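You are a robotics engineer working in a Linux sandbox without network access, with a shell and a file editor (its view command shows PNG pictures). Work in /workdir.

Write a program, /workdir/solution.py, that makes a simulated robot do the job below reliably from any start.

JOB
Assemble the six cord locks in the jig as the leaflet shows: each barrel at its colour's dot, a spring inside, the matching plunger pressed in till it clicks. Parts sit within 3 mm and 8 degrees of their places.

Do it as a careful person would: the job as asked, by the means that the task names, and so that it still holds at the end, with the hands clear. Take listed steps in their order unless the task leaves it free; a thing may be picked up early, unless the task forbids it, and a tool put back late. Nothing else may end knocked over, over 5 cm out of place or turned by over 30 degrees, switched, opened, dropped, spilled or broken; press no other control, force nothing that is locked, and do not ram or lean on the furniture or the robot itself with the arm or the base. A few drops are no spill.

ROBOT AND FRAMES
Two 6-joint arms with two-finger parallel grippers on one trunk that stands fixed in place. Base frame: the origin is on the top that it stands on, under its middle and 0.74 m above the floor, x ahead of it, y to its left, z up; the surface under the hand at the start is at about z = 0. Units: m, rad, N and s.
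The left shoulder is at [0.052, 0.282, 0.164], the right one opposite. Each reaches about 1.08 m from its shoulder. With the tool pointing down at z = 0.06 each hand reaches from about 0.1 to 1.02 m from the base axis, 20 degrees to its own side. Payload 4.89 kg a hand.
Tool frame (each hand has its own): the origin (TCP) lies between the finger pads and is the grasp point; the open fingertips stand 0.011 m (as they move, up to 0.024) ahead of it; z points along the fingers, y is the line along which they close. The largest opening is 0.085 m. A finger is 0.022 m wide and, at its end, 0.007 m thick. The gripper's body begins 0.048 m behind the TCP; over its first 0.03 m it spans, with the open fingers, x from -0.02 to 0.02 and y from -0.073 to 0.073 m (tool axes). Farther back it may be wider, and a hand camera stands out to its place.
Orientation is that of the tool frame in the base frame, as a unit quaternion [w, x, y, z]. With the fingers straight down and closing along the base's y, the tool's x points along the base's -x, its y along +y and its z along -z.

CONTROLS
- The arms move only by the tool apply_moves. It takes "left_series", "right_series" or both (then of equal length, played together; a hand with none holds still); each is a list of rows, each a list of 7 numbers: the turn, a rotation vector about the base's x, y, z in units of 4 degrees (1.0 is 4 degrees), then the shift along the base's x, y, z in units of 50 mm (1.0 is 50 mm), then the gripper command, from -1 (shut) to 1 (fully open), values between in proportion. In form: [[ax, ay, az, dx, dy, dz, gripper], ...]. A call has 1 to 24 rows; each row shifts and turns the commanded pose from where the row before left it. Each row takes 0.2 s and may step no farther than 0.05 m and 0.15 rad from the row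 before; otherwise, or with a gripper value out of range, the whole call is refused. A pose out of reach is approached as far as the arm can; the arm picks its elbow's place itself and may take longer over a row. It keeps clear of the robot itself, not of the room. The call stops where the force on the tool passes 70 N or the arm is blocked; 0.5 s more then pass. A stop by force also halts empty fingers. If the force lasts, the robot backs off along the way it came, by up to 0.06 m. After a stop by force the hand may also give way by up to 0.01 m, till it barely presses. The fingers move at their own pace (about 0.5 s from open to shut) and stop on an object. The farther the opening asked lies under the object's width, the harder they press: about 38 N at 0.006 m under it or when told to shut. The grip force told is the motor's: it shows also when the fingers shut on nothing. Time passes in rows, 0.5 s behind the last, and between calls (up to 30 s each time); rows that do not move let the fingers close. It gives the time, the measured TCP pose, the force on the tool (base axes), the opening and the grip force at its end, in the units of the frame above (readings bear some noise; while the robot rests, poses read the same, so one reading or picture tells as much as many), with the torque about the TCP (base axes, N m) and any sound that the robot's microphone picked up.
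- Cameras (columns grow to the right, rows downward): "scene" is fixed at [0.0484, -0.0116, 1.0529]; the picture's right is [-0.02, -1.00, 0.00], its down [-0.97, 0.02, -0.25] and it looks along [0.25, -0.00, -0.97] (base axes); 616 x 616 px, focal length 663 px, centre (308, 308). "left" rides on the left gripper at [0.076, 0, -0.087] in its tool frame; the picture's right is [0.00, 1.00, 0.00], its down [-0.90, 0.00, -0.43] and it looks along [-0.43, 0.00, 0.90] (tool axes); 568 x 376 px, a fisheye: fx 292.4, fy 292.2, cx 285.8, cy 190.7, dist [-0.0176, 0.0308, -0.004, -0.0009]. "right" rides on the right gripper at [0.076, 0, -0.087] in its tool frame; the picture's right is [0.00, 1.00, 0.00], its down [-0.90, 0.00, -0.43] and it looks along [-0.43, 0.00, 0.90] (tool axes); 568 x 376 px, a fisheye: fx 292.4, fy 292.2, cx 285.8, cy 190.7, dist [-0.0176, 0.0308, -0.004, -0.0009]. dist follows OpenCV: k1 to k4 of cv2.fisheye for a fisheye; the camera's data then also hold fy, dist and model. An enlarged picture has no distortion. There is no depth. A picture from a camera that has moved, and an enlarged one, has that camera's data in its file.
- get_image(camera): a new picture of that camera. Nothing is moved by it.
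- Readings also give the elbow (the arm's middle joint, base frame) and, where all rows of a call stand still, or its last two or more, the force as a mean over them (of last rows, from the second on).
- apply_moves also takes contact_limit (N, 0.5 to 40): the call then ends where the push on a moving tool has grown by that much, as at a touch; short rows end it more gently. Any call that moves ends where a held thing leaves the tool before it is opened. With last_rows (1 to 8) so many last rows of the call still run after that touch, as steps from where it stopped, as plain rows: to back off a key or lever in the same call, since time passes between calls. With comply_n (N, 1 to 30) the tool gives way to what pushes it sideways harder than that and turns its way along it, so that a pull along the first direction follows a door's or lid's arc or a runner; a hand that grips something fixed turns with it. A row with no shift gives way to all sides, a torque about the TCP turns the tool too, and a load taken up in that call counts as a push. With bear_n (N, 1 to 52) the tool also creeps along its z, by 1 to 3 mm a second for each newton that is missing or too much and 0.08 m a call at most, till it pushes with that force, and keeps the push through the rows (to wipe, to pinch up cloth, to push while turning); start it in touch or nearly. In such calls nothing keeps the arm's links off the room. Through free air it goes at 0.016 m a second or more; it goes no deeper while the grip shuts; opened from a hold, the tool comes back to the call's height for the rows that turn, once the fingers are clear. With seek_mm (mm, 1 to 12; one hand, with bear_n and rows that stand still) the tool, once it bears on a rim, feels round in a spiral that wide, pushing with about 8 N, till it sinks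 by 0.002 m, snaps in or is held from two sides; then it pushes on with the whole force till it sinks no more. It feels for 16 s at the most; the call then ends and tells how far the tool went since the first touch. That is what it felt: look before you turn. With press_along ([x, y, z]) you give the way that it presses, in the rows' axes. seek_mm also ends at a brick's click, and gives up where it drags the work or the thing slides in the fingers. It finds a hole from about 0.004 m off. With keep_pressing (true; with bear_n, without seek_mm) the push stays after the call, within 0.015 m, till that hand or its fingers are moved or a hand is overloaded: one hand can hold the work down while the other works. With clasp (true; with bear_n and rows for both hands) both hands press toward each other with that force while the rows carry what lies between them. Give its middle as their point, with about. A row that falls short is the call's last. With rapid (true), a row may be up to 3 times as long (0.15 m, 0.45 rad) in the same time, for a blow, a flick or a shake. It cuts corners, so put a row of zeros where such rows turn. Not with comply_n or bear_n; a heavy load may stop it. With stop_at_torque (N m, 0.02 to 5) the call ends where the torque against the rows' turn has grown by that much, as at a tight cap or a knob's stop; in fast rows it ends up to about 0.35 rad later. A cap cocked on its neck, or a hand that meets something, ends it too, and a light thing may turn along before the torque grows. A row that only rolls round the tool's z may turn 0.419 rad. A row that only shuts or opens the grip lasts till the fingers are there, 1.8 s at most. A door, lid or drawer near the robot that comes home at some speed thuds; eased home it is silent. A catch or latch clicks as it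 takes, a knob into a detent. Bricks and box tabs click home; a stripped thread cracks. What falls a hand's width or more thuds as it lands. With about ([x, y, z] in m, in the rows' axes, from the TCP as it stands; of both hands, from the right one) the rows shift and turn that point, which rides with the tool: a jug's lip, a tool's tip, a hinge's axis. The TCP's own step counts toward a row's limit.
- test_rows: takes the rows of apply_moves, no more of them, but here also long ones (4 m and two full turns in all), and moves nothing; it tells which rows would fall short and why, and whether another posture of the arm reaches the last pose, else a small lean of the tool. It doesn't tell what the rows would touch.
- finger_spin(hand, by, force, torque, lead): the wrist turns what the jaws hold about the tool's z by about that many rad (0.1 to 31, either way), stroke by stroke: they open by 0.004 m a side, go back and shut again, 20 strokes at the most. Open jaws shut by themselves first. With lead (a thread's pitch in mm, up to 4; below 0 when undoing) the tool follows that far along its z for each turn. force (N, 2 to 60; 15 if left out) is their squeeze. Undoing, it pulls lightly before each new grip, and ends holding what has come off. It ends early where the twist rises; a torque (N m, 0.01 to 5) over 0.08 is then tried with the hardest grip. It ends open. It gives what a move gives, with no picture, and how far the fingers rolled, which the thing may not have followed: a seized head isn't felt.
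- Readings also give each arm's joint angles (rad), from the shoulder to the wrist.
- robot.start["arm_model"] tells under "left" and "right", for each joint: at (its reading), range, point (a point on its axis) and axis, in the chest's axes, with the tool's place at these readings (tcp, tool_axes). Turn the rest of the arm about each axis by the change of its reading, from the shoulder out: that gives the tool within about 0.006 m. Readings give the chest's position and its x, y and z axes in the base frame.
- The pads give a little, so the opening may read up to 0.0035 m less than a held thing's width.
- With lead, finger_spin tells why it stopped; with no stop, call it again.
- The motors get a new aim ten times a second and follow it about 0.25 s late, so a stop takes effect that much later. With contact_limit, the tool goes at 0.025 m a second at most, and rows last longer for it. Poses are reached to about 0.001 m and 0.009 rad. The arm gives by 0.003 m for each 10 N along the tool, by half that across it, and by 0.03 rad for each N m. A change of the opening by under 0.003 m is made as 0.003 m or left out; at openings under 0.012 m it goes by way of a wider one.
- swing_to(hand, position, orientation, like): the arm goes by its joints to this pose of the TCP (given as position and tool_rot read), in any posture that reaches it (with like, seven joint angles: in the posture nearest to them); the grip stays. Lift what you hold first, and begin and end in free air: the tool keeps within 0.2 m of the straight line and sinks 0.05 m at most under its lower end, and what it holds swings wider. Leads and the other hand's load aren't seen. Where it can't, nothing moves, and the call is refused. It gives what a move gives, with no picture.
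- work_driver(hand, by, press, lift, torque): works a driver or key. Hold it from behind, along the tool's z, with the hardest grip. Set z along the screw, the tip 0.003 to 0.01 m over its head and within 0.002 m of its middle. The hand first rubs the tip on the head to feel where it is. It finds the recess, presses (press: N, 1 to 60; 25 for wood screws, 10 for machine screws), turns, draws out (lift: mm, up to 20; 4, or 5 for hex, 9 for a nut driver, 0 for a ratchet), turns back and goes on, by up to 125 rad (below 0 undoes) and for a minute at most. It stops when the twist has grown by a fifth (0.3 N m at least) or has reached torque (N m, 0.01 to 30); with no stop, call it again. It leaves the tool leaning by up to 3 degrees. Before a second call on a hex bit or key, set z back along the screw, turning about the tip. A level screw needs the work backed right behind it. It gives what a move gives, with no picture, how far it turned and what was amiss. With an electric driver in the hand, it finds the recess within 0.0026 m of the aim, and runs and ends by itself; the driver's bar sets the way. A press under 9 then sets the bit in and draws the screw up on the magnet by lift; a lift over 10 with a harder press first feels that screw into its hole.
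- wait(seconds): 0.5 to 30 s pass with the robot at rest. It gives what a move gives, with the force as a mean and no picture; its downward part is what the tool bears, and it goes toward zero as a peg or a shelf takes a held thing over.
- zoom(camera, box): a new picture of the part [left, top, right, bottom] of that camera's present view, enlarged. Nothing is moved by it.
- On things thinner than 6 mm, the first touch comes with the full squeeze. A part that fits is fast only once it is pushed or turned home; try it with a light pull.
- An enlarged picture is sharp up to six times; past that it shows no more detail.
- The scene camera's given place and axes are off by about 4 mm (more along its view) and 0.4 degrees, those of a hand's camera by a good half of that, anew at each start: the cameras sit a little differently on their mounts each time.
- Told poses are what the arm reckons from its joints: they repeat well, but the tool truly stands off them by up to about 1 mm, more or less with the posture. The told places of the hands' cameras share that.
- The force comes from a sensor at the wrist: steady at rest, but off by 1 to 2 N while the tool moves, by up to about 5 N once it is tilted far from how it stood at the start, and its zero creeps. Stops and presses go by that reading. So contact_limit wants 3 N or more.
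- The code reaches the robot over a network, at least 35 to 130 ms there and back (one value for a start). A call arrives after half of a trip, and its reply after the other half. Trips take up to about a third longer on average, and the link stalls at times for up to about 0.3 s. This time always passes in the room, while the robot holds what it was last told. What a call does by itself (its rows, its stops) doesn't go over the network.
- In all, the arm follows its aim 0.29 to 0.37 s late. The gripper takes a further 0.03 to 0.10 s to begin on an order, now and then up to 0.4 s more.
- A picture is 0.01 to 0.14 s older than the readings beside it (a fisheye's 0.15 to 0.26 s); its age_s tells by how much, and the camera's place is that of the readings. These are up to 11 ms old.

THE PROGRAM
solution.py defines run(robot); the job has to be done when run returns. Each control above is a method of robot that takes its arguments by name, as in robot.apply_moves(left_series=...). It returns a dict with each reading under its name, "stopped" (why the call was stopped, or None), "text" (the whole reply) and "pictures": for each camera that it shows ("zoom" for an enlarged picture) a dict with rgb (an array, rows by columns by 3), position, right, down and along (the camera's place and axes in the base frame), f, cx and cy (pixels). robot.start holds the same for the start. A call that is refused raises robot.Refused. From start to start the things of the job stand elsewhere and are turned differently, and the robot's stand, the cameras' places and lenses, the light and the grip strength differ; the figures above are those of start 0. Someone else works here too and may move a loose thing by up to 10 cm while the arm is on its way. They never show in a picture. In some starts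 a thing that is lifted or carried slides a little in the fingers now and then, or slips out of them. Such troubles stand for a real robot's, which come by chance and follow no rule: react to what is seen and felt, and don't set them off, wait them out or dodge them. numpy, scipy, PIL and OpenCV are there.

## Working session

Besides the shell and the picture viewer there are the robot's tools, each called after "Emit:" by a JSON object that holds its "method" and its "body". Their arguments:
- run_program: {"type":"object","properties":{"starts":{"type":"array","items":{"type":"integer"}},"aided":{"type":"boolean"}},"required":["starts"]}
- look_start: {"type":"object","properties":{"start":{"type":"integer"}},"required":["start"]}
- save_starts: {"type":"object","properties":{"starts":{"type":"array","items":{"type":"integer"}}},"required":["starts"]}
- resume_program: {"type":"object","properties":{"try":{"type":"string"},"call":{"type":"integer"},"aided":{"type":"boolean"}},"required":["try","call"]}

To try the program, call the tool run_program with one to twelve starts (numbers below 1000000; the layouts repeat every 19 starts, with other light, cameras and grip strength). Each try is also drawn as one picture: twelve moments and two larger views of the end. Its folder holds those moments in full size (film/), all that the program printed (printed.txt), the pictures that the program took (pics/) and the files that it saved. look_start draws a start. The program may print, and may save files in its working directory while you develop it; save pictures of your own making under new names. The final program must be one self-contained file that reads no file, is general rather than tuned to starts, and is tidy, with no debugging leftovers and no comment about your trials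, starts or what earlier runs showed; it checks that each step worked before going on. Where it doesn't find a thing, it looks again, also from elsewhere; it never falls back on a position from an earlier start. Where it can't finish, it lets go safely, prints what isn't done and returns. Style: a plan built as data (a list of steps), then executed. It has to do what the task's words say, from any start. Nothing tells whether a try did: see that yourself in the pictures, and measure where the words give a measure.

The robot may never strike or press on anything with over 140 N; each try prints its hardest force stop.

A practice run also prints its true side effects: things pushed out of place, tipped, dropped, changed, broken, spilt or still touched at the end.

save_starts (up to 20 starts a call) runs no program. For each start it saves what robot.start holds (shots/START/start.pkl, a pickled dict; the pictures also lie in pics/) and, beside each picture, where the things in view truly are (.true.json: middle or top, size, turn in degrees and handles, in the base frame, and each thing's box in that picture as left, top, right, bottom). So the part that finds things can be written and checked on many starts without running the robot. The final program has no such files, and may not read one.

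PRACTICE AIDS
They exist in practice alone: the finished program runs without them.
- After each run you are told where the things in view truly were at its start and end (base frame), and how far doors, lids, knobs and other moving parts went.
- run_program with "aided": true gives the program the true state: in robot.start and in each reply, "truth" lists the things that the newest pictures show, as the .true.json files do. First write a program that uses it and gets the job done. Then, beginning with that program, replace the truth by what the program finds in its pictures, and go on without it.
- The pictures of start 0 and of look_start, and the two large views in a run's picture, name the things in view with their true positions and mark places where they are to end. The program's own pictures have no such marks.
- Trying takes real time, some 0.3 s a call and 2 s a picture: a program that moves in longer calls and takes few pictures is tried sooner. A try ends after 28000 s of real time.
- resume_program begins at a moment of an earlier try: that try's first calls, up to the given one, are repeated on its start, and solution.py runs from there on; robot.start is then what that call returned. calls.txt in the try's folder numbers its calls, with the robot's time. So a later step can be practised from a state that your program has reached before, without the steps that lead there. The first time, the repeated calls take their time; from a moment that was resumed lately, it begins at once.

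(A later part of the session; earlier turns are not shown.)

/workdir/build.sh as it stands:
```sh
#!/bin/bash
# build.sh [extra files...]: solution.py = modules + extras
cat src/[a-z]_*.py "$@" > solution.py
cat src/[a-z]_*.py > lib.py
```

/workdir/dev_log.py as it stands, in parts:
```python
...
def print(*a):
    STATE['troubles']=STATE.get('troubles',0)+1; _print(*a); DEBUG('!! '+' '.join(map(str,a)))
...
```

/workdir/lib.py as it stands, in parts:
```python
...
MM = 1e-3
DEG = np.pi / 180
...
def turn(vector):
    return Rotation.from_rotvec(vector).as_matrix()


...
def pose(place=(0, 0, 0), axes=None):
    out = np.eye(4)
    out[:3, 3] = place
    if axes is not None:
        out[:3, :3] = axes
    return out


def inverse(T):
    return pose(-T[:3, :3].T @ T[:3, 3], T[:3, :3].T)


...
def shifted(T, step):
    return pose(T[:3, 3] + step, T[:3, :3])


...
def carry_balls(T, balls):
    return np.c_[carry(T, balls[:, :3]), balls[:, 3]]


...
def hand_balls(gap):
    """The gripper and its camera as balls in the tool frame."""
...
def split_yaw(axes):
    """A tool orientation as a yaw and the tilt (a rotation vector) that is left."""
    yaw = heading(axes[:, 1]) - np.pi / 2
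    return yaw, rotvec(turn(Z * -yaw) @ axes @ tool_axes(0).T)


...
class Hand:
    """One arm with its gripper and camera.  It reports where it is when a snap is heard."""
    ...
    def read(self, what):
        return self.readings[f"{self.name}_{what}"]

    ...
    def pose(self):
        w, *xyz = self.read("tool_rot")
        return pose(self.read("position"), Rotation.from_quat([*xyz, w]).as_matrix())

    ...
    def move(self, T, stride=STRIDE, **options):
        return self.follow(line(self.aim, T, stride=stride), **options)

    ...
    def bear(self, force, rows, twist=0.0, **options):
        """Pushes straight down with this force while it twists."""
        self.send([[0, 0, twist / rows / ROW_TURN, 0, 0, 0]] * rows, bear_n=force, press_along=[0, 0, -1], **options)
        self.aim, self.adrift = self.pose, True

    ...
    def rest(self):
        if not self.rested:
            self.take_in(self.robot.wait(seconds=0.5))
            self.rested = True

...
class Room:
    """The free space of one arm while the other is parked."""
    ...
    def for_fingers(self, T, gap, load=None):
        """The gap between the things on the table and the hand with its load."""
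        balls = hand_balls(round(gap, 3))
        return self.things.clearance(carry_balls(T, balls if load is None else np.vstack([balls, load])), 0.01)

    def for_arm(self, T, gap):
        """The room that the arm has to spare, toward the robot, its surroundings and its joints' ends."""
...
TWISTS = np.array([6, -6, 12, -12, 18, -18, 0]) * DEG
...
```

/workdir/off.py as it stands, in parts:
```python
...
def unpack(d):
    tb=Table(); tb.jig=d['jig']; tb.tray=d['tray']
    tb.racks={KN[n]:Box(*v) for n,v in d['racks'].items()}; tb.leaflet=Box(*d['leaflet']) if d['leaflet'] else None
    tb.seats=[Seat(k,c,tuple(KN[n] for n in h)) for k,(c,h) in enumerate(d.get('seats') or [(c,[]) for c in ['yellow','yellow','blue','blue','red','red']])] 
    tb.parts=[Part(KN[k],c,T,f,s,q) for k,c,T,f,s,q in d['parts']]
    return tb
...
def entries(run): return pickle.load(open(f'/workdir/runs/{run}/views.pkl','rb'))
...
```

Emit:
{"method": "run_program", "body": {"starts": [275,272,274,276,277,279,282,284,287,288]}}

```text
start 275: the program ran to its end; ended at 851 s after 620 calls; force stops 0; side effects: none; picture: runs/061_start275/film.png
truly, at the start (base frame, m): red barrel middle [0.276, 0.386, 0.018], turned -69.0 degrees; small spring middle [0.091, 0.201, 0.008], turned -57.0 degrees; red barrel middle [0.222, 0.42, 0.018], turned -91.0 degrees; small spring middle [0.076, 0.115, 0.008], turned -72.0 degrees; blue barrel middle [0.242, 0.332, 0.018], turned -74.0 degrees; small spring middle [0.035, 0.157, 0.008], turned -7.0 degrees; blue barrel middle [0.266, 0.43, 0.018], turned -57.0 degrees; small spring middle [0.188, 0.063, 0.008], turned -149.0 degrees; yellow barrel middle [0.232, 0.376, 0.018], turned -83.0 degrees; small spring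 middle [0.067, -0.07, 0.008], turned 10.0 degrees; yellow barrel middle [0.286, 0.343, 0.018], turned -66.0 degrees; small spring middle [0.04, 0.114, 0.008], turned -153.0 degrees; red plunger middle [0.15, -0.218, 0.017], turned -90.0 degrees; red plunger middle [0.392, -0.132, 0.007], turned 46.0 degrees; blue plunger middle [0.167, -0.129, 0.007], turned 82.0 degrees; blue plunger middle [0.264, -0.206, 0.007], turned 145.0 degrees
truly, at the end (base frame, m): red barrel middle [0.245, 0.137, 0.026], turned -90.0 degrees; red barrel middle [0.245, 0.182, 0.026], turned -91.0 degrees; blue barrel middle [0.245, 0.093, 0.026], turned -86.0 degrees; blue barrel middle [0.245, 0.048, 0.026], turned -86.0 degrees; yellow barrel middle [0.245, 0.003, 0.026], turned -93.0 degrees; yellow barrel middle [0.245, -0.042, 0.026], turned 90.0 degrees; red plunger middle [0.245, 0.137, 0.042], turned -91.0 degrees; red plunger middle [0.245, 0.182, 0.042], turned -90.0 degrees; blue plunger middle [0.245, 0.093, 0.042], turned 92.0 degrees; blue plunger middle [0.245, 0.048, 0.042], turned 91.0 degrees; yellow plunger middle [0.245, -0.042, 0.042], turned -91.0 degrees; yellow plunger middle [0.245, 0.003, 0.042], turned 87.0 degrees
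All six cord locks are assembled.

start 272: the program ran to its end; ended at 863 s after 645 calls; force stops 1, the hardest at 100 N; side effects: none; picture: runs/061_start272/film.png
truly, at the start (base frame, m): red barrel middle [0.331, 0.317, 0.018], turned -88.0 degrees; red barrel middle [0.291, 0.366, 0.018], turned -110.0 degrees; small spring middle [0.189, 0.169, 0.008], turned -7.0 degrees; blue barrel middle [0.281, 0.277, 0.018], turned -93.0 degrees; small spring middle [0.142, 0.027, 0.008], turned -97.0 degrees; blue barrel middle [0.336, 0.361, 0.018], turned -76.0 degrees; small spring middle [0.132, -0.059, 0.008], turned 30.0 degrees; yellow barrel middle [0.286, 0.321, 0.018], turned -102.0 degrees; small spring middle [0.104, -0.033, 0.008], turned -137.0 degrees; yellow barrel middle [0.326, 0.272, 0.018], turned -85.0 degrees; small spring middle [0.093, -0.082, 0.008], turned 2.0 degrees; red plunger middle [0.094, -0.198, 0.007], turned 111.0 degrees; red plunger middle [0.448, -0.335, 0.007], turned -72.0 degrees; blue plunger middle [0.221, -0.17, 0.007], turned 152.0 degrees; blue plunger middle [0.308, -0.27, 0.017], turned -90.0 degrees; yellow plunger middle [0.164, -0.215, 0.007], turned -3.0 degrees
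truly, at the end (base frame, m): red barrel middle [0.295, 0.088, 0.026], turned 90.0 degrees; red barrel middle [0.295, 0.132, 0.026], turned -92.0 degrees; blue barrel middle [0.295, 0.043, 0.026], turned 87.0 degrees; blue barrel middle [0.295, -0.002, 0.026], turned -90.0 degrees; yellow barrel middle [0.295, -0.047, 0.026], turned 87.0 degrees; yellow barrel middle [0.295, -0.092, 0.026], turned -89.0 degrees; red plunger middle [0.295, 0.088, 0.042], turned 90.0 degrees; red plunger middle [0.295, 0.132, 0.042], turned -93.0 degrees; blue plunger middle [0.295, 0.043, 0.042], turned 87.0 degrees; blue plunger middle [0.295, -0.002, 0.042], turned -90.0 degrees; yellow plunger middle [0.295, -0.092, 0.042], turned -89.0 degrees; yellow plunger middle [0.295, -0.047, 0.042], turned 89.0 degrees
set the barrel in seat 4: the blue barrel is no longer there
All six cord locks are assembled.

start 274: the program ran to its end; ended at 1045 s after 742 calls; force stops 0; side effects: none; picture: runs/061_start274/film.png
truly, at the start (base frame, m): red barrel middle [0.259, 0.365, 0.018], turned -67.0 degrees; small spring middle [0.282, 0.228, 0.008], turned 127.0 degrees; red barrel middle [0.204, 0.397, 0.018], turned -89.0 degrees; small spring middle [0.207, 0.217, 0.008], turned -28.0 degrees; blue barrel middle [0.227, 0.31, 0.018], turned -72.0 degrees; small spring middle [0.188, 0.143, 0.008], turned -85.0 degrees; blue barrel middle [0.248, 0.408, 0.018], turned -55.0 degrees; small spring middle [0.188, 0.08, 0.008], turned 18.0 degrees; yellow barrel middle [0.215, 0.353, 0.018], turned -81.0 degrees; small spring middle [0.287, -0.068, 0.008], turned 158.0 degrees; yellow barrel middle [0.27, 0.321, 0.018], turned -64.0 degrees; small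 spring middle [0.256, -0.064, 0.008], turned 168.0 degrees; red plunger middle [0.312, -0.22, 0.017], turned -90.0 degrees; red plunger middle [0.484, -0.287, 0.007], turned -172.0 degrees; blue plunger middle [0.174, -0.069, 0.007], turned 167.0 degrees; blue plunger middle [0.413, -0.231, 0.007], turned -44.0 degrees
truly, at the end (base frame, m): red barrel middle [0.345, 0.137, 0.026], turned 89.0 degrees; red barrel middle [0.345, 0.182, 0.026], turned 92.0 degrees; blue barrel middle [0.345, 0.048, 0.026], turned 90.0 degrees; blue barrel middle [0.345, 0.093, 0.026], turned -86.0 degrees; yellow barrel middle [0.345, -0.042, 0.026], turned 91.0 degrees; yellow barrel middle [0.345, 0.003, 0.026], turned 89.0 degrees; red plunger middle [0.345, 0.137, 0.042], turned -90.0 degrees; red plunger middle [0.345, 0.182, 0.042], turned 90.0 degrees; blue plunger middle [0.345, 0.048, 0.042], turned 92.0 degrees; blue plunger middle [0.345, 0.093, 0.042], turned 92.0 degrees; yellow plunger middle [0.345, -0.042, 0.042], turned 91.0 degrees; yellow plunger middle [0.345, 0.003, 0.042], turned 90.0 degrees
set the barrel in seat 3: the blue barrel is no longer there
All six cord locks are assembled.

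start 276: the program ran to its end; ended at 765 s after 551 calls; force stops 0; side effects: none; picture: runs/061_start276/film.png
truly, at the start (base frame, m): red barrel middle [0.278, 0.257, 0.018], turned -83.0 degrees; small spring middle [0.214, 0.136, 0.008], turned 92.0 degrees; red barrel middle [0.234, 0.303, 0.018], turned -105.0 degrees; blue barrel middle [0.232, 0.213, 0.018], turned -88.0 degrees; small spring middle [0.254, -0.179, 0.008], turned 108.0 degrees; blue barrel middle [0.279, 0.302, 0.018], turned -71.0 degrees; yellow barrel middle [0.233, 0.258, 0.018], turned -97.0 degrees; small spring middle [0.233, -0.234, 0.008], turned 64.0 degrees; yellow barrel middle [0.277, 0.212, 0.018], turned -80.0 degrees; red plunger middle [0.217, -0.374, 0.017], turned -85.0 degrees; red plunger middle [0.265, -0.415, 0.017], turned -85.0 degrees; blue plunger middle [0.367, -0.175, 0.007], turned -14.0 degrees; blue plunger middle [0.262, -0.37, 0.017], turned -85.0 degrees; yellow plunger middle [0.22, -0.419, 0.017], turned -85.0 degrees; yellow plunger middle [0.384, -0.349, 0.007], turned 73.0 degrees; leaflet middle [0.517, -0.083, 0.133], turned -87.0 degrees
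truly, at the end (base frame, m): red barrel middle [0.295, 0.032, 0.026], turned -90.0 degrees; red barrel middle [0.295, -0.013, 0.026], turned -90.0 degrees; blue barrel middle [0.295, -0.103, 0.026], turned -91.0 degrees; blue barrel middle [0.295, -0.057, 0.026], turned -93.0 degrees; yellow barrel middle [0.295, -0.147, 0.026], turned -90.0 degrees; yellow barrel middle [0.295, -0.193, 0.026], turned -90.0 degrees; red plunger middle [0.295, 0.032, 0.042], turned 92.0 degrees; red plunger middle [0.295, -0.013, 0.042], turned -90.0 degrees; blue plunger middle [0.295, -0.057, 0.042], turned 89.0 degrees; blue plunger middle [0.295, -0.103, 0.042], turned -89.0 degrees; yellow plunger middle [0.295, -0.193, 0.042], turned -91.0 degrees; yellow plunger middle [0.295, -0.147, 0.042], turned 90.0 degrees
All six cord locks are assembled.

start 277: the program ran to its end; ended at 818 s after 586 calls; force stops 0; side effects: none; picture: runs/061_start277/film.png
truly, at the start (base frame, m): red barrel middle [0.251, 0.304, 0.018], turned -94.0 degrees; small spring middle [0.245, 0.06, 0.008], turned 66.0 degrees; red barrel middle [0.216, 0.357, 0.018], turned -116.0 degrees; small spring middle [0.233, 0.006, 0.008], turned 78.0 degrees; blue barrel middle [0.198, 0.269, 0.018], turned -99.0 degrees; blue barrel middle [0.26, 0.348, 0.018], turned -82.0 degrees; yellow barrel middle [0.207, 0.313, 0.018], turned -108.0 degrees; small spring middle [0.228, -0.15, 0.008], turned 53.0 degrees; yellow barrel middle [0.242, 0.26, 0.018], turned -91.0 degrees; red plunger middle [0.173, -0.261, 0.017], turned -90.0 degrees; red plunger middle [0.247, -0.382, 0.007], turned 28.0 degrees; blue plunger middle [0.286, -0.268, 0.007], turned -88.0 degrees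; blue plunger middle [0.218, -0.261, 0.017], turned -90.0 degrees; yellow plunger middle [0.173, -0.306, 0.017], turned -90.0 degrees; yellow plunger middle [0.339, -0.212, 0.007], turned -44.0 degrees; leaflet middle [0.542, 0.073, 0.133], turned -97.0 degrees
truly, at the end (base frame, m): red barrel middle [0.295, 0.083, 0.026], turned -93.0 degrees; red barrel middle [0.295, 0.038, 0.026], turned 87.0 degrees; blue barrel middle [0.295, -0.007, 0.026], turned 91.0 degrees; blue barrel middle [0.295, -0.052, 0.026], turned -89.0 degrees; yellow barrel middle [0.295, -0.143, 0.026], turned 90.0 degrees; yellow barrel middle [0.295, -0.098, 0.026], turned -91.0 degrees; red plunger middle [0.295, 0.038, 0.042], turned -91.0 degrees; red plunger middle [0.295, 0.083, 0.042], turned 87.0 degrees; blue plunger middle [0.295, -0.007, 0.042], turned 92.0 degrees; blue plunger middle [0.295, -0.052, 0.042], turned -91.0 degrees; yellow plunger middle [0.295, -0.143, 0.042], turned -91.0 degrees; yellow plunger middle [0.295, -0.098, 0.042], turned -90.0 degrees
All six cord locks are assembled.

start 279: the program ran to its end; ended at 870 s after 646 calls; force stops 0; side effects: none; picture: runs/061_start279/film.png
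truly, at the start (base frame, m): red barrel middle [0.273, 0.236, 0.018], turned -112.0 degrees; small spring middle [0.224, 0.114, 0.008], turned 53.0 degrees; red barrel middle [0.257, 0.297, 0.018], turned -134.0 degrees; small spring middle [0.415, 0.069, 0.008], turned -161.0 degrees; blue barrel middle [0.212, 0.22, 0.018], turned -117.0 degrees; small spring middle [0.205, -0.017, 0.008], turned 109.0 degrees; blue barrel middle [0.296, 0.274, 0.018], turned -100.0 degrees; small spring middle [0.166, -0.164, 0.008], turned 57.0 degrees; yellow barrel middle [0.234, 0.258, 0.018], turned -126.0 degrees; small spring middle [0.179, -0.104, 0.008], turned 108.0 degrees; yellow barrel middle [0.251, 0.197, 0.018], turned -109.0 degrees; small spring middle [0.287, -0.198, 0.008], turned -149.0 degrees; red plunger middle [0.217, -0.356, 0.017], turned -80.0 degrees; red plunger middle [0.525, -0.386, 0.007], turned 66.0 degrees; blue plunger middle [0.269, -0.24, 0.007], turned -151.0 degrees; blue plunger middle [0.336, -0.35, 0.007], turned 139.0 degrees
truly, at the end (base frame, m): red barrel middle [0.345, 0.038, 0.026], turned -90.0 degrees; red barrel middle [0.345, 0.083, 0.026], turned -93.0 degrees; blue barrel middle [0.345, -0.007, 0.026], turned -88.0 degrees; blue barrel middle [0.345, -0.052, 0.026], turned 94.0 degrees; yellow barrel middle [0.345, -0.097, 0.026], turned -89.0 degrees; yellow barrel middle [0.345, -0.142, 0.026], turned 94.0 degrees; red plunger middle [0.345, 0.038, 0.042], turned -89.0 degrees; red plunger middle [0.345, 0.083, 0.042], turned 89.0 degrees; blue plunger middle [0.345, -0.007, 0.042], turned 90.0 degrees; blue plunger middle [0.345, -0.052, 0.042], turned 91.0 degrees; yellow plunger middle [0.345, -0.142, 0.042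], turned 92.0 degrees; yellow plunger middle [0.345, -0.097, 0.042], turned 90.0 degrees
set the barrel in seat 6: the red barrel is no longer there
All six cord locks are assembled.

start 282: the program ran to its end; ended at 1041 s after 728 calls; force stops 0; side effects: none; picture: runs/061_start282/film.png
truly, at the start (base frame, m): red barrel middle [0.339, 0.281, 0.018], turned -53.0 degrees; red barrel middle [0.278, 0.299, 0.018], turned -75.0 degrees; small spring middle [0.176, 0.108, 0.008], turned -155.0 degrees; blue barrel middle [0.321, 0.22, 0.018], turned -58.0 degrees; small spring middle [0.393, -0.036, 0.008], turned 105.0 degrees; blue barrel middle [0.317, 0.32, 0.018], turned -41.0 degrees; small spring middle [0.272, -0.178, 0.008], turned -28.0 degrees; yellow barrel middle [0.299, 0.259, 0.018], turned -67.0 degrees; small spring middle [0.224, -0.199, 0.008], turned 44.0 degrees; yellow barrel middle [0.36, 0.241, 0.018], turned -50.0 degrees; small spring middle [0.204, -0.141, 0.008], turned -106.0 degrees; red plunger middle [0.249, -0.386, 0.007], turned -53.0 degrees; red plunger middle [0.402, -0.438, 0.007], turned 23.0 degrees; blue plunger middle [0.306, -0.262, 0.017], turned -113.0 degrees; blue plunger middle [0.492, -0.347, 0.007], turned -36.0 degrees; yellow plunger middle [0.367, -0.458, 0.007], turned -97.0 degrees
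truly, at the end (base frame, m): red barrel middle [0.345, 0.038, 0.026], turned 91.0 degrees; red barrel middle [0.345, 0.083, 0.026], turned -90.0 degrees; blue barrel middle [0.345, -0.052, 0.026], turned 90.0 degrees; blue barrel middle [0.345, -0.007, 0.026], turned 86.0 degrees; yellow barrel middle [0.345, -0.097, 0.026], turned 93.0 degrees; yellow barrel middle [0.345, -0.142, 0.026], turned 92.0 degrees; red plunger middle [0.345, 0.038, 0.042], turned -88.0 degrees; red plunger middle [0.345, 0.083, 0.042], turned 90.0 degrees; blue plunger middle [0.345, -0.052, 0.042], turned -90.0 degrees; blue plunger middle [0.345, -0.007, 0.042], turned -93.0 degrees; yellow plunger middle [0.345, -0.097, 0.042], turned 91.0 degrees; yellow plunger middle [0.345, -0.142, 0.042], turned 92.0 degrees
set the barrel in seat 3: the blue barrel is no longer there
All six cord locks are assembled.

start 284: the program ran to its end; ended at 1001 s after 707 calls; force stops 0; side effects: none; picture: runs/061_start284/film.png
truly, at the start (base frame, m): red barrel middle [0.281, 0.386, 0.018], turned -117.0 degrees; small spring middle [0.192, 0.14, 0.008], turned 113.0 degrees; red barrel middle [0.27, 0.449, 0.018], turned -139.0 degrees; small spring middle [0.227, 0.169, 0.008], turned 161.0 degrees; blue barrel middle [0.219, 0.375, 0.018], turned -122.0 degrees; small spring middle [0.167, 0.043, 0.008], turned -64.0 degrees; blue barrel middle [0.307, 0.423, 0.018], turned -105.0 degrees; small spring middle [0.18, 0.096, 0.008], turned -140.0 degrees; yellow barrel middle [0.244, 0.412, 0.018], turned -131.0 degrees; small spring middle [0.262, -0.028, 0.017], turned -87.0 degrees; yellow barrel middle [0.256, 0.349, 0.018], turned -114.0 degrees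; small spring middle [0.206, -0.068, 0.008], turned -160.0 degrees; red plunger middle [0.312, -0.22, 0.017], turned -90.0 degrees; red plunger middle [0.457, -0.249, 0.007], turned 100.0 degrees; blue plunger middle [0.225, -0.149, 0.007], turned -132.0 degrees; blue plunger middle [0.398, -0.153, 0.007], turned -179.0 degrees
truly, at the end (base frame, m): red barrel middle [0.345, 0.137, 0.026], turned -90.0 degrees; red barrel middle [0.345, 0.182, 0.026], turned 86.0 degrees; blue barrel middle [0.345, 0.093, 0.026], turned 92.0 degrees; blue barrel middle [0.345, 0.048, 0.026], turned 91.0 degrees; yellow barrel middle [0.345, 0.003, 0.026], turned -92.0 degrees; yellow barrel middle [0.345, -0.042, 0.026], turned -88.0 degrees; red plunger middle [0.345, 0.137, 0.042], turned -90.0 degrees; red plunger middle [0.345, 0.182, 0.042], turned 87.0 degrees; blue plunger middle [0.345, 0.048, 0.042], turned 91.0 degrees; blue plunger middle [0.345, 0.093, 0.042], turned 91.0 degrees; yellow plunger middle [0.345, -0.042, 0.042], turned 92.0 degrees; yellow plunger middle [0.345, 0.003, 0.042], turned 89.0 degrees
set the plunger in seat 2: the fingers met something 2 mm too early
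All six cord locks are assembled.

start 287: the program ran to its end; ended at 849 s after 599 calls; force stops 0; side effects: none; picture: runs/061_start287/film.png
truly, at the start (base frame, m): red barrel middle [0.258, 0.403, 0.018], turned -110.0 degrees; small spring middle [0.257, 0.276, 0.008], turned -112.0 degrees; red barrel middle [0.239, 0.463, 0.018], turned -132.0 degrees; small spring middle [0.363, 0.147, 0.008], turned 11.0 degrees; blue barrel middle [0.198, 0.384, 0.018], turned -115.0 degrees; small spring middle [0.072, 0.084, 0.008], turned -113.0 degrees; blue barrel middle [0.279, 0.442, 0.018], turned -98.0 degrees; small spring middle [0.166, 0.043, 0.008], turned -46.0 degrees; yellow barrel middle [0.218, 0.423, 0.018], turned -124.0 degrees; small spring middle [0.134, -0.012, 0.008], turned -77.0 degrees; yellow barrel middle [0.237, 0.363, 0.018], turned -107.0 degrees; small spring middle [0.065, 0.036, 0.008], turned -159.0 degrees; red plunger middle [0.195, -0.185, 0.017], turned -74.0 degrees; red plunger middle [0.406, -0.259, 0.007], turned -113.0 degrees; blue plunger middle [0.182, -0.142, 0.017], turned -74.0 degrees; blue plunger middle [0.344, -0.042, 0.007], turned -109.0 degrees
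truly, at the end (base frame, m): red barrel middle [0.295, 0.187, 0.026], turned -90.0 degrees; red barrel middle [0.295, 0.232, 0.026], turned 89.0 degrees; blue barrel middle [0.295, 0.142, 0.026], turned -91.0 degrees; blue barrel middle [0.295, 0.097, 0.026], turned -90.0 degrees; yellow barrel middle [0.295, 0.052, 0.026], turned 87.0 degrees; yellow barrel middle [0.295, 0.008, 0.026], turned -90.0 degrees; red plunger middle [0.295, 0.187, 0.042], turned 90.0 degrees; red plunger middle [0.295, 0.232, 0.042], turned -92.0 degrees; blue plunger middle [0.295, 0.097, 0.042], turned -91.0 degrees; blue plunger middle [0.295, 0.142, 0.042], turned 90.0 degrees; yellow plunger middle [0.295, 0.008, 0.042], turned 92.0 degrees; yellow plunger middle [0.295, 0.052, 0.042], turned 90.0 degrees
set the barrel in seat 4: the blue barrel is no longer there
All six cord locks are assembled.

start 288: the program ran to its end; ended at 1079 s after 823 calls; force stops 0; side effects: none; picture: runs/061_start288/film.png
truly, at the start (base frame, m): red barrel middle [0.451, 0.255, 0.018], turned -87.0 degrees; red barrel middle [0.41, 0.304, 0.018], turned -109.0 degrees; blue barrel middle [0.402, 0.214, 0.018], turned -92.0 degrees; small spring middle [0.268, 0.011, 0.017], turned -91.0 degrees; blue barrel middle [0.455, 0.3, 0.018], turned -75.0 degrees; yellow barrel middle [0.406, 0.259, 0.018], turned -101.0 degrees; yellow barrel middle [0.447, 0.21, 0.018], turned -84.0 degrees; red plunger middle [0.155, -0.157, 0.007], turned -9.0 degrees; red plunger middle [0.357, -0.365, 0.017], turned -90.0 degrees; blue plunger middle [0.229, -0.184, 0.007], turned -38.0 degrees; blue plunger middle [0.396, -0.285, 0.007], turned 92.0 degrees; yellow plunger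 middle [0.312, -0.365, 0.017], turned -90.0 degrees; yellow plunger middle [0.401, -0.177, 0.007], turned -9.0 degrees; leaflet middle [0.554, -0.082, 0.133], turned -94.0 degrees; barrel tray middle [0.429, 0.257, 0.006], turned -95.0 degrees; plunger holder middle [0.335, -0.32, 0.008], turned -90.0 degrees
truly, at the end (base frame, m): red barrel middle [0.345, 0.083, 0.026], turned -94.0 degrees; red barrel middle [0.345, 0.038, 0.026], turned 90.0 degrees; blue barrel middle [0.345, -0.052, 0.026], turned 87.0 degrees; blue barrel middle [0.345, -0.007, 0.026], turned -86.0 degrees; yellow barrel middle [0.345, -0.097, 0.026], turned 93.0 degrees; yellow barrel middle [0.345, -0.142, 0.026], turned -90.0 degrees; red plunger middle [0.345, 0.083, 0.042], turned 88.0 degrees; red plunger middle [0.345, 0.038, 0.042], turned -89.0 degrees; blue plunger middle [0.345, -0.007, 0.042], turned 92.0 degrees; blue plunger middle [0.345, -0.052, 0.042], turned 87.0 degrees; yellow plunger middle [0.345, -0.142, 0.042], turned -89.0 degrees; yellow plunger middle [0.345, -0.097, 0.042], turned 90.0 degrees
set the barrel in seat 6: the red barrel is no longer there
set the spring in seat 4: it is not in the fingers
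set the spring in seat 6: it is not in the fingers
All six cord locks are assembled.
```

```bash
cd /workdir; grep -n -i "stopped=.\+" runs/061_start272/log.txt | cut -c1-220 | grep -v "heard=snap stopped=$" | head; n=$(grep -n -i "stopped=.*\(force\|N\b\)" runs/061_start272/log.txt | head -1 | cut -d: -f1); sed -n "$((n-16)),$((n+14))p" runs/061_start272/log.txt | cut -c1-200
```

```text
59:[290 v45 c227] >> apply_moves heard=None stopped=d): the force on the tool passed its limit at 100 N (the readings are from after the stop)
[235 v40 c187] top barrel share 1.00 off 0.4 0.2
[235 v40 c187] content 3 blue holds 0 dark 0.13 ring 0.00 rim 163
[235 v40 c187] red barrel for 4 at [332.  316.9  17.2] left c0.5 90/0>-90/0 
[244 v41 c192] refit [-0.8  0.3 -0. ] 2 q 0.99
[251 v41 c197] grip gap 15.0 of 14.9 F 18.0 off [-0.   0.  -0.2]
[260 v42 c202] held [-0.   0.1 -0.1] [-0.   0.1  1. ] share 0.98
[260 v42 c202] seat [-0.2 -0.2  0. ]
[264 v42 c205] lower short 0.2 of 0 at [ 0.1 -0.4  0.2]
[269 v43 c210] top barrel share 1.00 off 0.7 0.2
[269 v43 c210] content 4 red holds 0 dark 0.14 ring 0.00 rim 167
[269 v43 c210] red barrel for 5 at [292.3 366.2  17.2] left c1.3 -108/-20>-90/-20 
[275 v44 c214] refit [-1.1 -0.8  0. ] -2 q 0.97
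[281 v44 c219] grip gap 15.0 of 14.9 F 20.5 off [-0.5 -0.  -0.1]
[286 v45 c223] held [-0.2  0.  -0.1] [-0.2 -0.1 -0.6] share 1.00
[286 v45 c223] seat [-0.2 -0.5  0. ]
[290 v45 c226] lower short 6.8 of 0 at [-0.1 -0.   6.8]
[290 v45 c227] >> apply_moves heard=None stopped=d): the force on the tool passed its limit at 100 N (the readings are from after the stop)
[291 v45 c227] twist 6 short 0.2
[293 v45 c229] twisted to [-0.1  0.1  0.3]
[300 v46 c235] top barrel share 1.00 off 0.2 -1.6
[300 v46 c235] content 5 red holds 0 dark 0.13 ring 0.00 rim 164
[300 v46 c235] steel spring for 0 at [189.8 168.5   8. ] left c0.9 90/0>-90/0 
[309 v47 c240] refit [-0.2 -0.  -0. ] -0 q 0.96
[316 v47 c245] grip gap 7.5 of 8.0 F 31.7 off [ 0.4 -0.  -0.3]
[324 v48 c250] held [-0.4  0.  -1.1] [ 0.   0.  -0.1] share 0.41
[324 v48 c250] seat [-0.2 -0.3  0. ]
[328 v48 c253] lower short 0.5 of 0 at [0.1 0.5 0.5]
[332 v49 c258] top barrel share 1.00 off 0.4 1.0
[332 v49 c258] content 0 yellow holds 1 dark 0.13 ring 0.24 rim 212
[332 v49 c258] steel spring for 1 at [104.7 -33.1   8. ] left c0.9 -45/10>-90/10 
[338 v50 c262] refit [-0.1  0.3 -0. ] -0 q 0.95
```

```bash
cd /workdir; grep -B3 "passed its limit" runs/0[2-6]*/log.txt | cut -c1-170 | tail -60; echo; cat runs/0[3-6]*/log.txt | grep -c "\] twist "; sed -n 224,231p runs/061_start272/calls.txt
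```

```text
runs/038_start95/log.txt-[92 v19 c71] TRUE yellow barrel [ 345 -142   26] y86.0 t0
runs/038_start95/log.txt-[92 v19 c71] top barrel share 1.00 off 0.1 -3.6
runs/038_start95/log.txt-[92 v19 c71] content 0 yellow holds 0 dark 0.16 ring 0.00 rim 160
runs/038_start95/log.txt:[100 v19 c76] >> apply_moves heard=None stopped=nd): the force on the tool passed its limit at 70 N (the readings are from after the stop)
--
runs/051_start243/log.txt-[753 v89 c537] inspect blue plunger -> blue plunger [322.6 -91.9   8.1] axis [ 9.  -2.8  3.4] x [2.5 9.6 1.2] q 0.92
runs/051_start243/log.txt-[753 v89 c537] drag blue plunger right c1.2 90/0 by [-21.7 -12.5   1. ]
runs/051_start243/log.txt-[763 v90 c541] refit [-0.1  0.3 -0. ] 0 q 0.98
runs/051_start243/log.txt:[767 v90 c545] >> apply_moves heard=None stopped=nd): the force on the tool passed its limit at 70 N (the readings are from after the stop)
--
runs/061_start272/log.txt-[286 v45 c223] held [-0.2  0.  -0.1] [-0.2 -0.1 -0.6] share 1.00
runs/061_start272/log.txt-[286 v45 c223] seat [-0.2 -0.5  0. ]
runs/061_start272/log.txt-[290 v45 c226] lower short 6.8 of 0 at [-0.1 -0.   6.8]
runs/061_start272/log.txt:[290 v45 c227] >> apply_moves heard=None stopped=d): the force on the tool passed its limit at 100 N (the readings are from after the stop)

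196
224 286.8 s apply_moves
225 288.4 s apply_moves
226 289.5 s wait
227 291.2 s apply_moves
228 292.1 s apply_moves
229 293.1 s wait
230 294.2 s apply_moves
231 295.1 s apply_moves
```

```bash
cd /workdir; python3 - <<'E'
exec(open('off.py').read())
e=entries('061_start272')[45]; np.set_printoptions(precision=5)
print(repr(e['load'][2].tolist())); print(e['load'][3]); print(e['tool'])
tb=unpack(e['table']); T=e['load'][3]@inverse(e['load'][2])
r=Room(tb,'left'); 
for a in (0,6,-6):
    ax=e['load'][3][:3,3]; T2=pose(ax,turn(Z*a*DEG))@shifted(T,-ax); print(a,r.for_fingers(T2,0.015)*1000, r.for_arm(T2,0.015))
print('lowest ball',carry_balls(T,hand_balls(0.015))[:,2].min())
open('/tmp/held.txt','w').write(repr(e['load'][2].tolist()))
E
cat > dev_p2.py <<E


def DEBUG(s): print(s)
def DESC(T): return ""
HELD=np.array($(cat /tmp/held.txt))
def run(robot):
    np.set_printoptions(precision=2,suppress=True)
    robot.start["pictures"]=dict(left=None, right=None)
    hand = Hand(robot, "left", dict(robot.start), print)
    hand.asked = 0.0149-0.0045
    take = hand.take_in
    def loud(reply):
        r=take(reply); print('t %.1f'%reply['t'],hand.pose[:3,3]*1000,'yaw %.1f'%(split_yaw(hand.pose[:3,:3])[0]/DEG),'F',hand.read('force'),'T',hand.read('torque'),'gap',hand.gap,hand.read('finger_force'),r)
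        return r
    hand.take_in = loud; loud(dict(robot.start,stopped=None))
    axis=(hand.pose@HELD)[:3,3]
    hand.bear(8,5,6*DEG,about=(axis-hand.pose[:3,3]).tolist())
    print(hand.readings['text'][:600])
    hand.rest()
E
./build.sh dev_p2.py
```

```text
[[0.9396926207849684, -1.3514614088131954e-16, -0.3420201433256686, 0.0020807385860476812], [-1.343296011602772e-16, -0.9999999999989997, 0.0, -2.7755575615628914e-17], [-0.34202014332532654, 5.3442409171395367e-17, -0.9396926207859082, 0.02382172313483863], [0.0, 0.0, 0.0, 1.0]]
[[-0.00045 -1.      -0.       0.29535]
 [ 1.      -0.00045 -0.       0.13264]
 [ 0.      -0.       1.       0.0255 ]
 [ 0.       0.       0.       1.     ]]
[[-0.00009  1.       0.00087  0.2959 ]
 [ 0.9414   0.00038 -0.33729  0.1388 ]
 [-0.33729  0.00079 -0.9414   0.0835 ]
 [ 0.       0.       0.       1.     ]]
0 1.28765703536733 0.022117748432851594
6 1.2876570353667263 0.020051362001645725
-6 1.2876570353666967 0.02439874321957336
lowest ball 0.023287657080164767
```

Emit:
{"method": "resume_program", "body": {"try": "061_start272", "call": 226}}

```text
start 272: the program ran to its end; ended at 292 s after 2 calls; force stops 0; side effects: cl barrel is still touched; picture: runs/062_start272/film.png
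truly, at the start (base frame, m): red barrel middle [0.331, 0.317, 0.018], turned -88.0 degrees; red barrel middle [0.291, 0.366, 0.018], turned -110.0 degrees; small spring middle [0.189, 0.169, 0.008], turned -7.0 degrees; blue barrel middle [0.281, 0.277, 0.018], turned -93.0 degrees; small spring middle [0.142, 0.027, 0.008], turned -97.0 degrees; blue barrel middle [0.336, 0.361, 0.018], turned -76.0 degrees; small spring middle [0.132, -0.059, 0.008], turned 30.0 degrees; yellow barrel middle [0.286, 0.321, 0.018], turned -102.0 degrees; small spring middle [0.104, -0.033, 0.008], turned -137.0 degrees; yellow barrel middle [0.326, 0.272, 0.018], turned -85.0 degrees; small spring middle [0.093, -0.082, 0.008], turned 2.0 degrees; red plunger middle [0.094, -0.198, 0.007], turned 111.0 degrees; red plunger middle [0.448, -0.335, 0.007], turned -72.0 degrees; blue plunger middle [0.221, -0.17, 0.007], turned 152.0 degrees; blue plunger middle [0.308, -0.27, 0.017], turned -90.0 degrees; yellow plunger middle [0.164, -0.215, 0.007], turned -3.0 degrees
truly, at the end (base frame, m): red barrel middle [0.295, 0.087, 0.026], turned 90.0 degrees; red barrel middle [0.295, 0.133, 0.026], turned -86.0 degrees; small spring middle [0.189, 0.169, 0.008], turned -7.0 degrees; blue barrel middle [0.295, 0.043, 0.026], turned 90.0 degrees; small spring middle [0.142, 0.027, 0.008], turned -97.0 degrees; blue barrel middle [0.295, -0.002, 0.026], turned -89.0 degrees; small spring middle [0.132, -0.059, 0.008], turned 30.0 degrees; yellow barrel middle [0.295, -0.047, 0.026], turned 90.0 degrees; small spring middle [0.104, -0.033, 0.008], turned -137.0 degrees; yellow barrel middle [0.295, -0.092, 0.026], turned -89.0 degrees; small spring middle [0.093, -0.082, 0.008],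 turned 2.0 degrees; red plunger middle [0.094, -0.198, 0.007], turned 111.0 degrees; red plunger middle [0.448, -0.335, 0.007], turned -72.0 degrees; blue plunger middle [0.221, -0.17, 0.007], turned 152.0 degrees; blue plunger middle [0.308, -0.27, 0.017], turned -90.0 degrees; yellow plunger middle [0.164, -0.215, 0.007], turned -3.0 degrees
t 289.5 [295.2 138.2  55.3] yaw -90.5 F [0.9, 2.3, -1.3] T [-0.35, 0.13, -0.08] gap 0.015 20.4 None
t 291.3 [295.  138.1  48.5] yaw -84.8 F [-2.4, -0.3, 9.4] T [-0.37, 0.08, -0.14] gap 0.015 20.8 None
t: 291.3
left_position: [0.295, 0.1381, 0.0485]
left_tool_rot: [0.128, 0.664, 0.727, -0.117]
left_force: [-2.4, -0.3, 9.4]
left_torque: [-0.37, 0.08, -0.14]
left_finger_gap: 0.015
left_finger_force: 20.8
left_joint angles: [0.26, -0.12, 0.0, 2.656, 2.662, 1.243, -1.199]
left_elbow: [0.009, 0.4261, 0.5861]
right_position: [0.3797, -0.2857, 0.5803]
right_tool_rot: [0.0, -0.002, 1.0, 0.002]
right_force: [0.4, -0.4, -0.3]
right_torque: [0.06, 0.07, -0.01]
right_finger_gap: 0.0853
right_finger_force: 0.1
right_joint angles: [-0.002, -0.209, 0.0, 1.114, 0.904, 1.567, -0.005]
right_elbow: [-0.0281, -
t 292.3 [295.  138.1  48.5] yaw -84.8 F [-2.0, 0.0, 9.4] T [-0.39, 0.11, -0.13] gap 0.015 20.8 None
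```

```bash
cd /workdir; cat > dev_p2.py <<E


def DEBUG(s): print(s)
def DESC(T): return ""
HELD=np.array($(cat /tmp/held.txt))
def run(robot):
    np.set_printoptions(precision=1,suppress=True)
    robot.start["pictures"]=dict(left=None, right=None)
    hand = Hand(robot, "left", dict(robot.start), print)
    hand.asked = 0.0149-0.0045; hand.adrift=True
    take = hand.take_in; log=[]; stops=[]
    def loud(reply):
        r=take(reply); log.append(f"{reply['t']:.1f} {hand.pose[:3,3]*1000} yaw {split_yaw(hand.pose[:3,:3])[0]/DEG:.1f} F {hand.read('force')} T {hand.read('torque')} gap {hand.gap} {(r or '')[-100:]}")
        if r and 'passed its limit' in r: stops.append(log[-2:])
        return r
    hand.take_in = loud
    home=shifted(hand.pose,-6.8*MM*Z); rng=np.random.default_rng(1); stalls=twists=fails=0
    for k in range(90):
        hand.move(shifted(hand.aim,0.02*Z if k else 0.012*Z))
        ax=(home@HELD)[:3,3]; T=pose(ax+[*rng.uniform(-0.4*MM,0.4*MM,2),0],turn(Z*rng.uniform(-3,0.5)*DEG))@shifted(home,-ax)
        hand.move(shifted(T,0.014*Z))
        hand.move(T,stride=3*MM,contact_limit=4); hand.rest()
        if hand.pose[2,3]-T[2,3]>2.5*MM:
            stalls+=1; start=hand.pose; turned=0; axis=(start@HELD)[:3,3]
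            for a in TWISTS:
                hand.bear(8,3+int(abs(a-turned)/(3*DEG)),a-turned,about=(axis-hand.pose[:3,3]).tolist()); turned=a; twists+=1
                if hand.pose[2,3]<start[2,3]-1.5*MM: break
            else: fails+=1
        if hand.read('finger_force')<4: break
    print(k,'stalls',stalls,'twists',twists,'fails',fails,'stops',len(stops))
    for s in stops[:6]: print(s)
    open('log.txt','w').write('\n'.join(log))
E
./build.sh dev_p2.py
```

```text
(no output)
```

Emit:
{"method": "resume_program", "body": {"try": "061_start272", "call": 226}}

```text
start 272: the program ran to its end; ended at 848 s after 471 calls; force stops 10, the hardest at 115 N; side effects: cl barrel is still touched; picture: runs/063_start272/film.png
truly, at the start (base frame, m): red barrel middle [0.331, 0.317, 0.018], turned -88.0 degrees; red barrel middle [0.291, 0.366, 0.018], turned -110.0 degrees; small spring middle [0.189, 0.169, 0.008], turned -7.0 degrees; blue barrel middle [0.281, 0.277, 0.018], turned -93.0 degrees; small spring middle [0.142, 0.027, 0.008], turned -97.0 degrees; blue barrel middle [0.336, 0.361, 0.018], turned -76.0 degrees; small spring middle [0.132, -0.059, 0.008], turned 30.0 degrees; yellow barrel middle [0.286, 0.321, 0.018], turned -102.0 degrees; small spring middle [0.104, -0.033, 0.008], turned -137.0 degrees; yellow barrel middle [0.326, 0.272, 0.018], turned -85.0 degrees; small spring middle [0.093, -0.082, 0.008], turned 2.0 degrees; red plunger middle [0.094, -0.198, 0.007], turned 111.0 degrees; red plunger middle [0.448, -0.335, 0.007], turned -72.0 degrees; blue plunger middle [0.221, -0.17, 0.007], turned 152.0 degrees; blue plunger middle [0.308, -0.27, 0.017], turned -90.0 degrees; yellow plunger middle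 [0.164, -0.215, 0.007], turned -3.0 degrees
truly, at the end (base frame, m): red barrel middle [0.295, 0.087, 0.026], turned 90.0 degrees; small spring middle [0.014, 0.078, 0.008], turned -147.0 degrees; red barrel middle [0.295, 0.135, 0.031], turned -93.0 degrees; small spring middle [0.189, 0.169, 0.008], turned -7.0 degrees; blue barrel middle [0.295, 0.043, 0.026], turned 90.0 degrees; small spring middle [0.142, 0.027, 0.008], turned -97.0 degrees; blue barrel middle [0.295, -0.002, 0.026], turned -89.0 degrees; yellow barrel middle [0.295, -0.047, 0.026], turned 90.0 degrees; small spring middle [0.104, -0.033, 0.008], turned -137.0 degrees; yellow barrel middle [0.295, -0.092, 0.026], turned -89.0 degrees; small spring middle [0.093, -0.082, 0.008], turned 2.0 degrees; red plunger middle [0.094, -0.198, 0.007], turned 111.0 degrees; red plunger middle [0.448, -0.335, 0.007], turned -72.0 degrees; blue plunger middle [0.221, -0.17, 0.007], turned 152.0 degrees; blue plunger middle [0.308, -0.27, 0.017], turned -90.0 degrees; yellow plunger middle [0.164, -0.215, 0.007], turned -3.0 degrees
89 stalls 45 twists 45 fails 0 stops 10
['338.1 [295.7 138.5  55.6] yaw -91.3 F [1.0, 2.6, -1.0] T [-0.39, 0.13, -0.08] gap 0.015 ', '339.7 [294.9 138.7  48.7] yaw -87.4 F [0.0, 2.6, -0.9] T [-0.32, 0.04, -0.05] gap 0.015 its limit at 94 N (the readings are from after the stop); the commanded pose is now the measured one']
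['371.8 [295.5 137.2  54.9] yaw -90.8 F [0.1, 1.8, -1.2] T [-0.27, 0.04, -0.04] gap 0.015 ', '373.6 [295.3 137.6  48.4] yaw -85.7 F [1.8, 1.4, 0.4] T [-0.28, 0.11, -0.06] gap 0.015 ts limit at 115 N (the readings are from after the stop); the commanded pose is now the measured one']
['457.5 [296.1 137.9  55.5] yaw -90.2 F [-0.7, 1.7, -0.9] T [-0.36, 0.09, -0.05] gap 0.015 ', '459.2 [295.2 138.2  49. ] yaw -85.3 F [-1.0, 1.5, -0.6] T [-0.26, 0.02, -0.01] gap 0.015 its limit at 70 N (the readings are from after the stop); the commanded pose is now the measured one']
['472.0 [295.3 138.1  53.8] yaw -91.7 F [1.0, 2.6, -0.8] T [-0.37, 0.11, -0.05] gap 0.015 ', '474.1 [294.8 138.2  49.1] yaw -85.9 F [0.9, 1.7, -0.5] T [-0.23, 0.1, -0.05] gap 0.015 its limit at 70 N (the readings are from after the stop); the commanded pose is now the measured one']
['514.1 [295.5 137.9  54.1] yaw -92.4 F [-0.3, 2.9, -1.4] T [-0.43, -0.02, -0.01] gap 0.015 ', '515.8 [295.1 138.4  49.2] yaw -88.1 F [0.4, 1.4, 0.5] T [-0.16, 0.03, -0.05] gap 0.015 its limit at 70 N (the readings are from after the stop); the commanded pose is now the measured one']
['537.6 [294.7 138.6  48.8] yaw -85.8 F [1.7, -0.2, -3.2] T [-0.64, -0.1, -0.02] gap 0.015 ', '538.3 [294.7 138.7  48.8] yaw -85.8 F [0.2, 3.0, -0.9] T [-0.39, 0.02, -0.06] gap 0.015 ts limit at 103 N (the readings are from after the stop); the commanded pose is now the measured one']
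```

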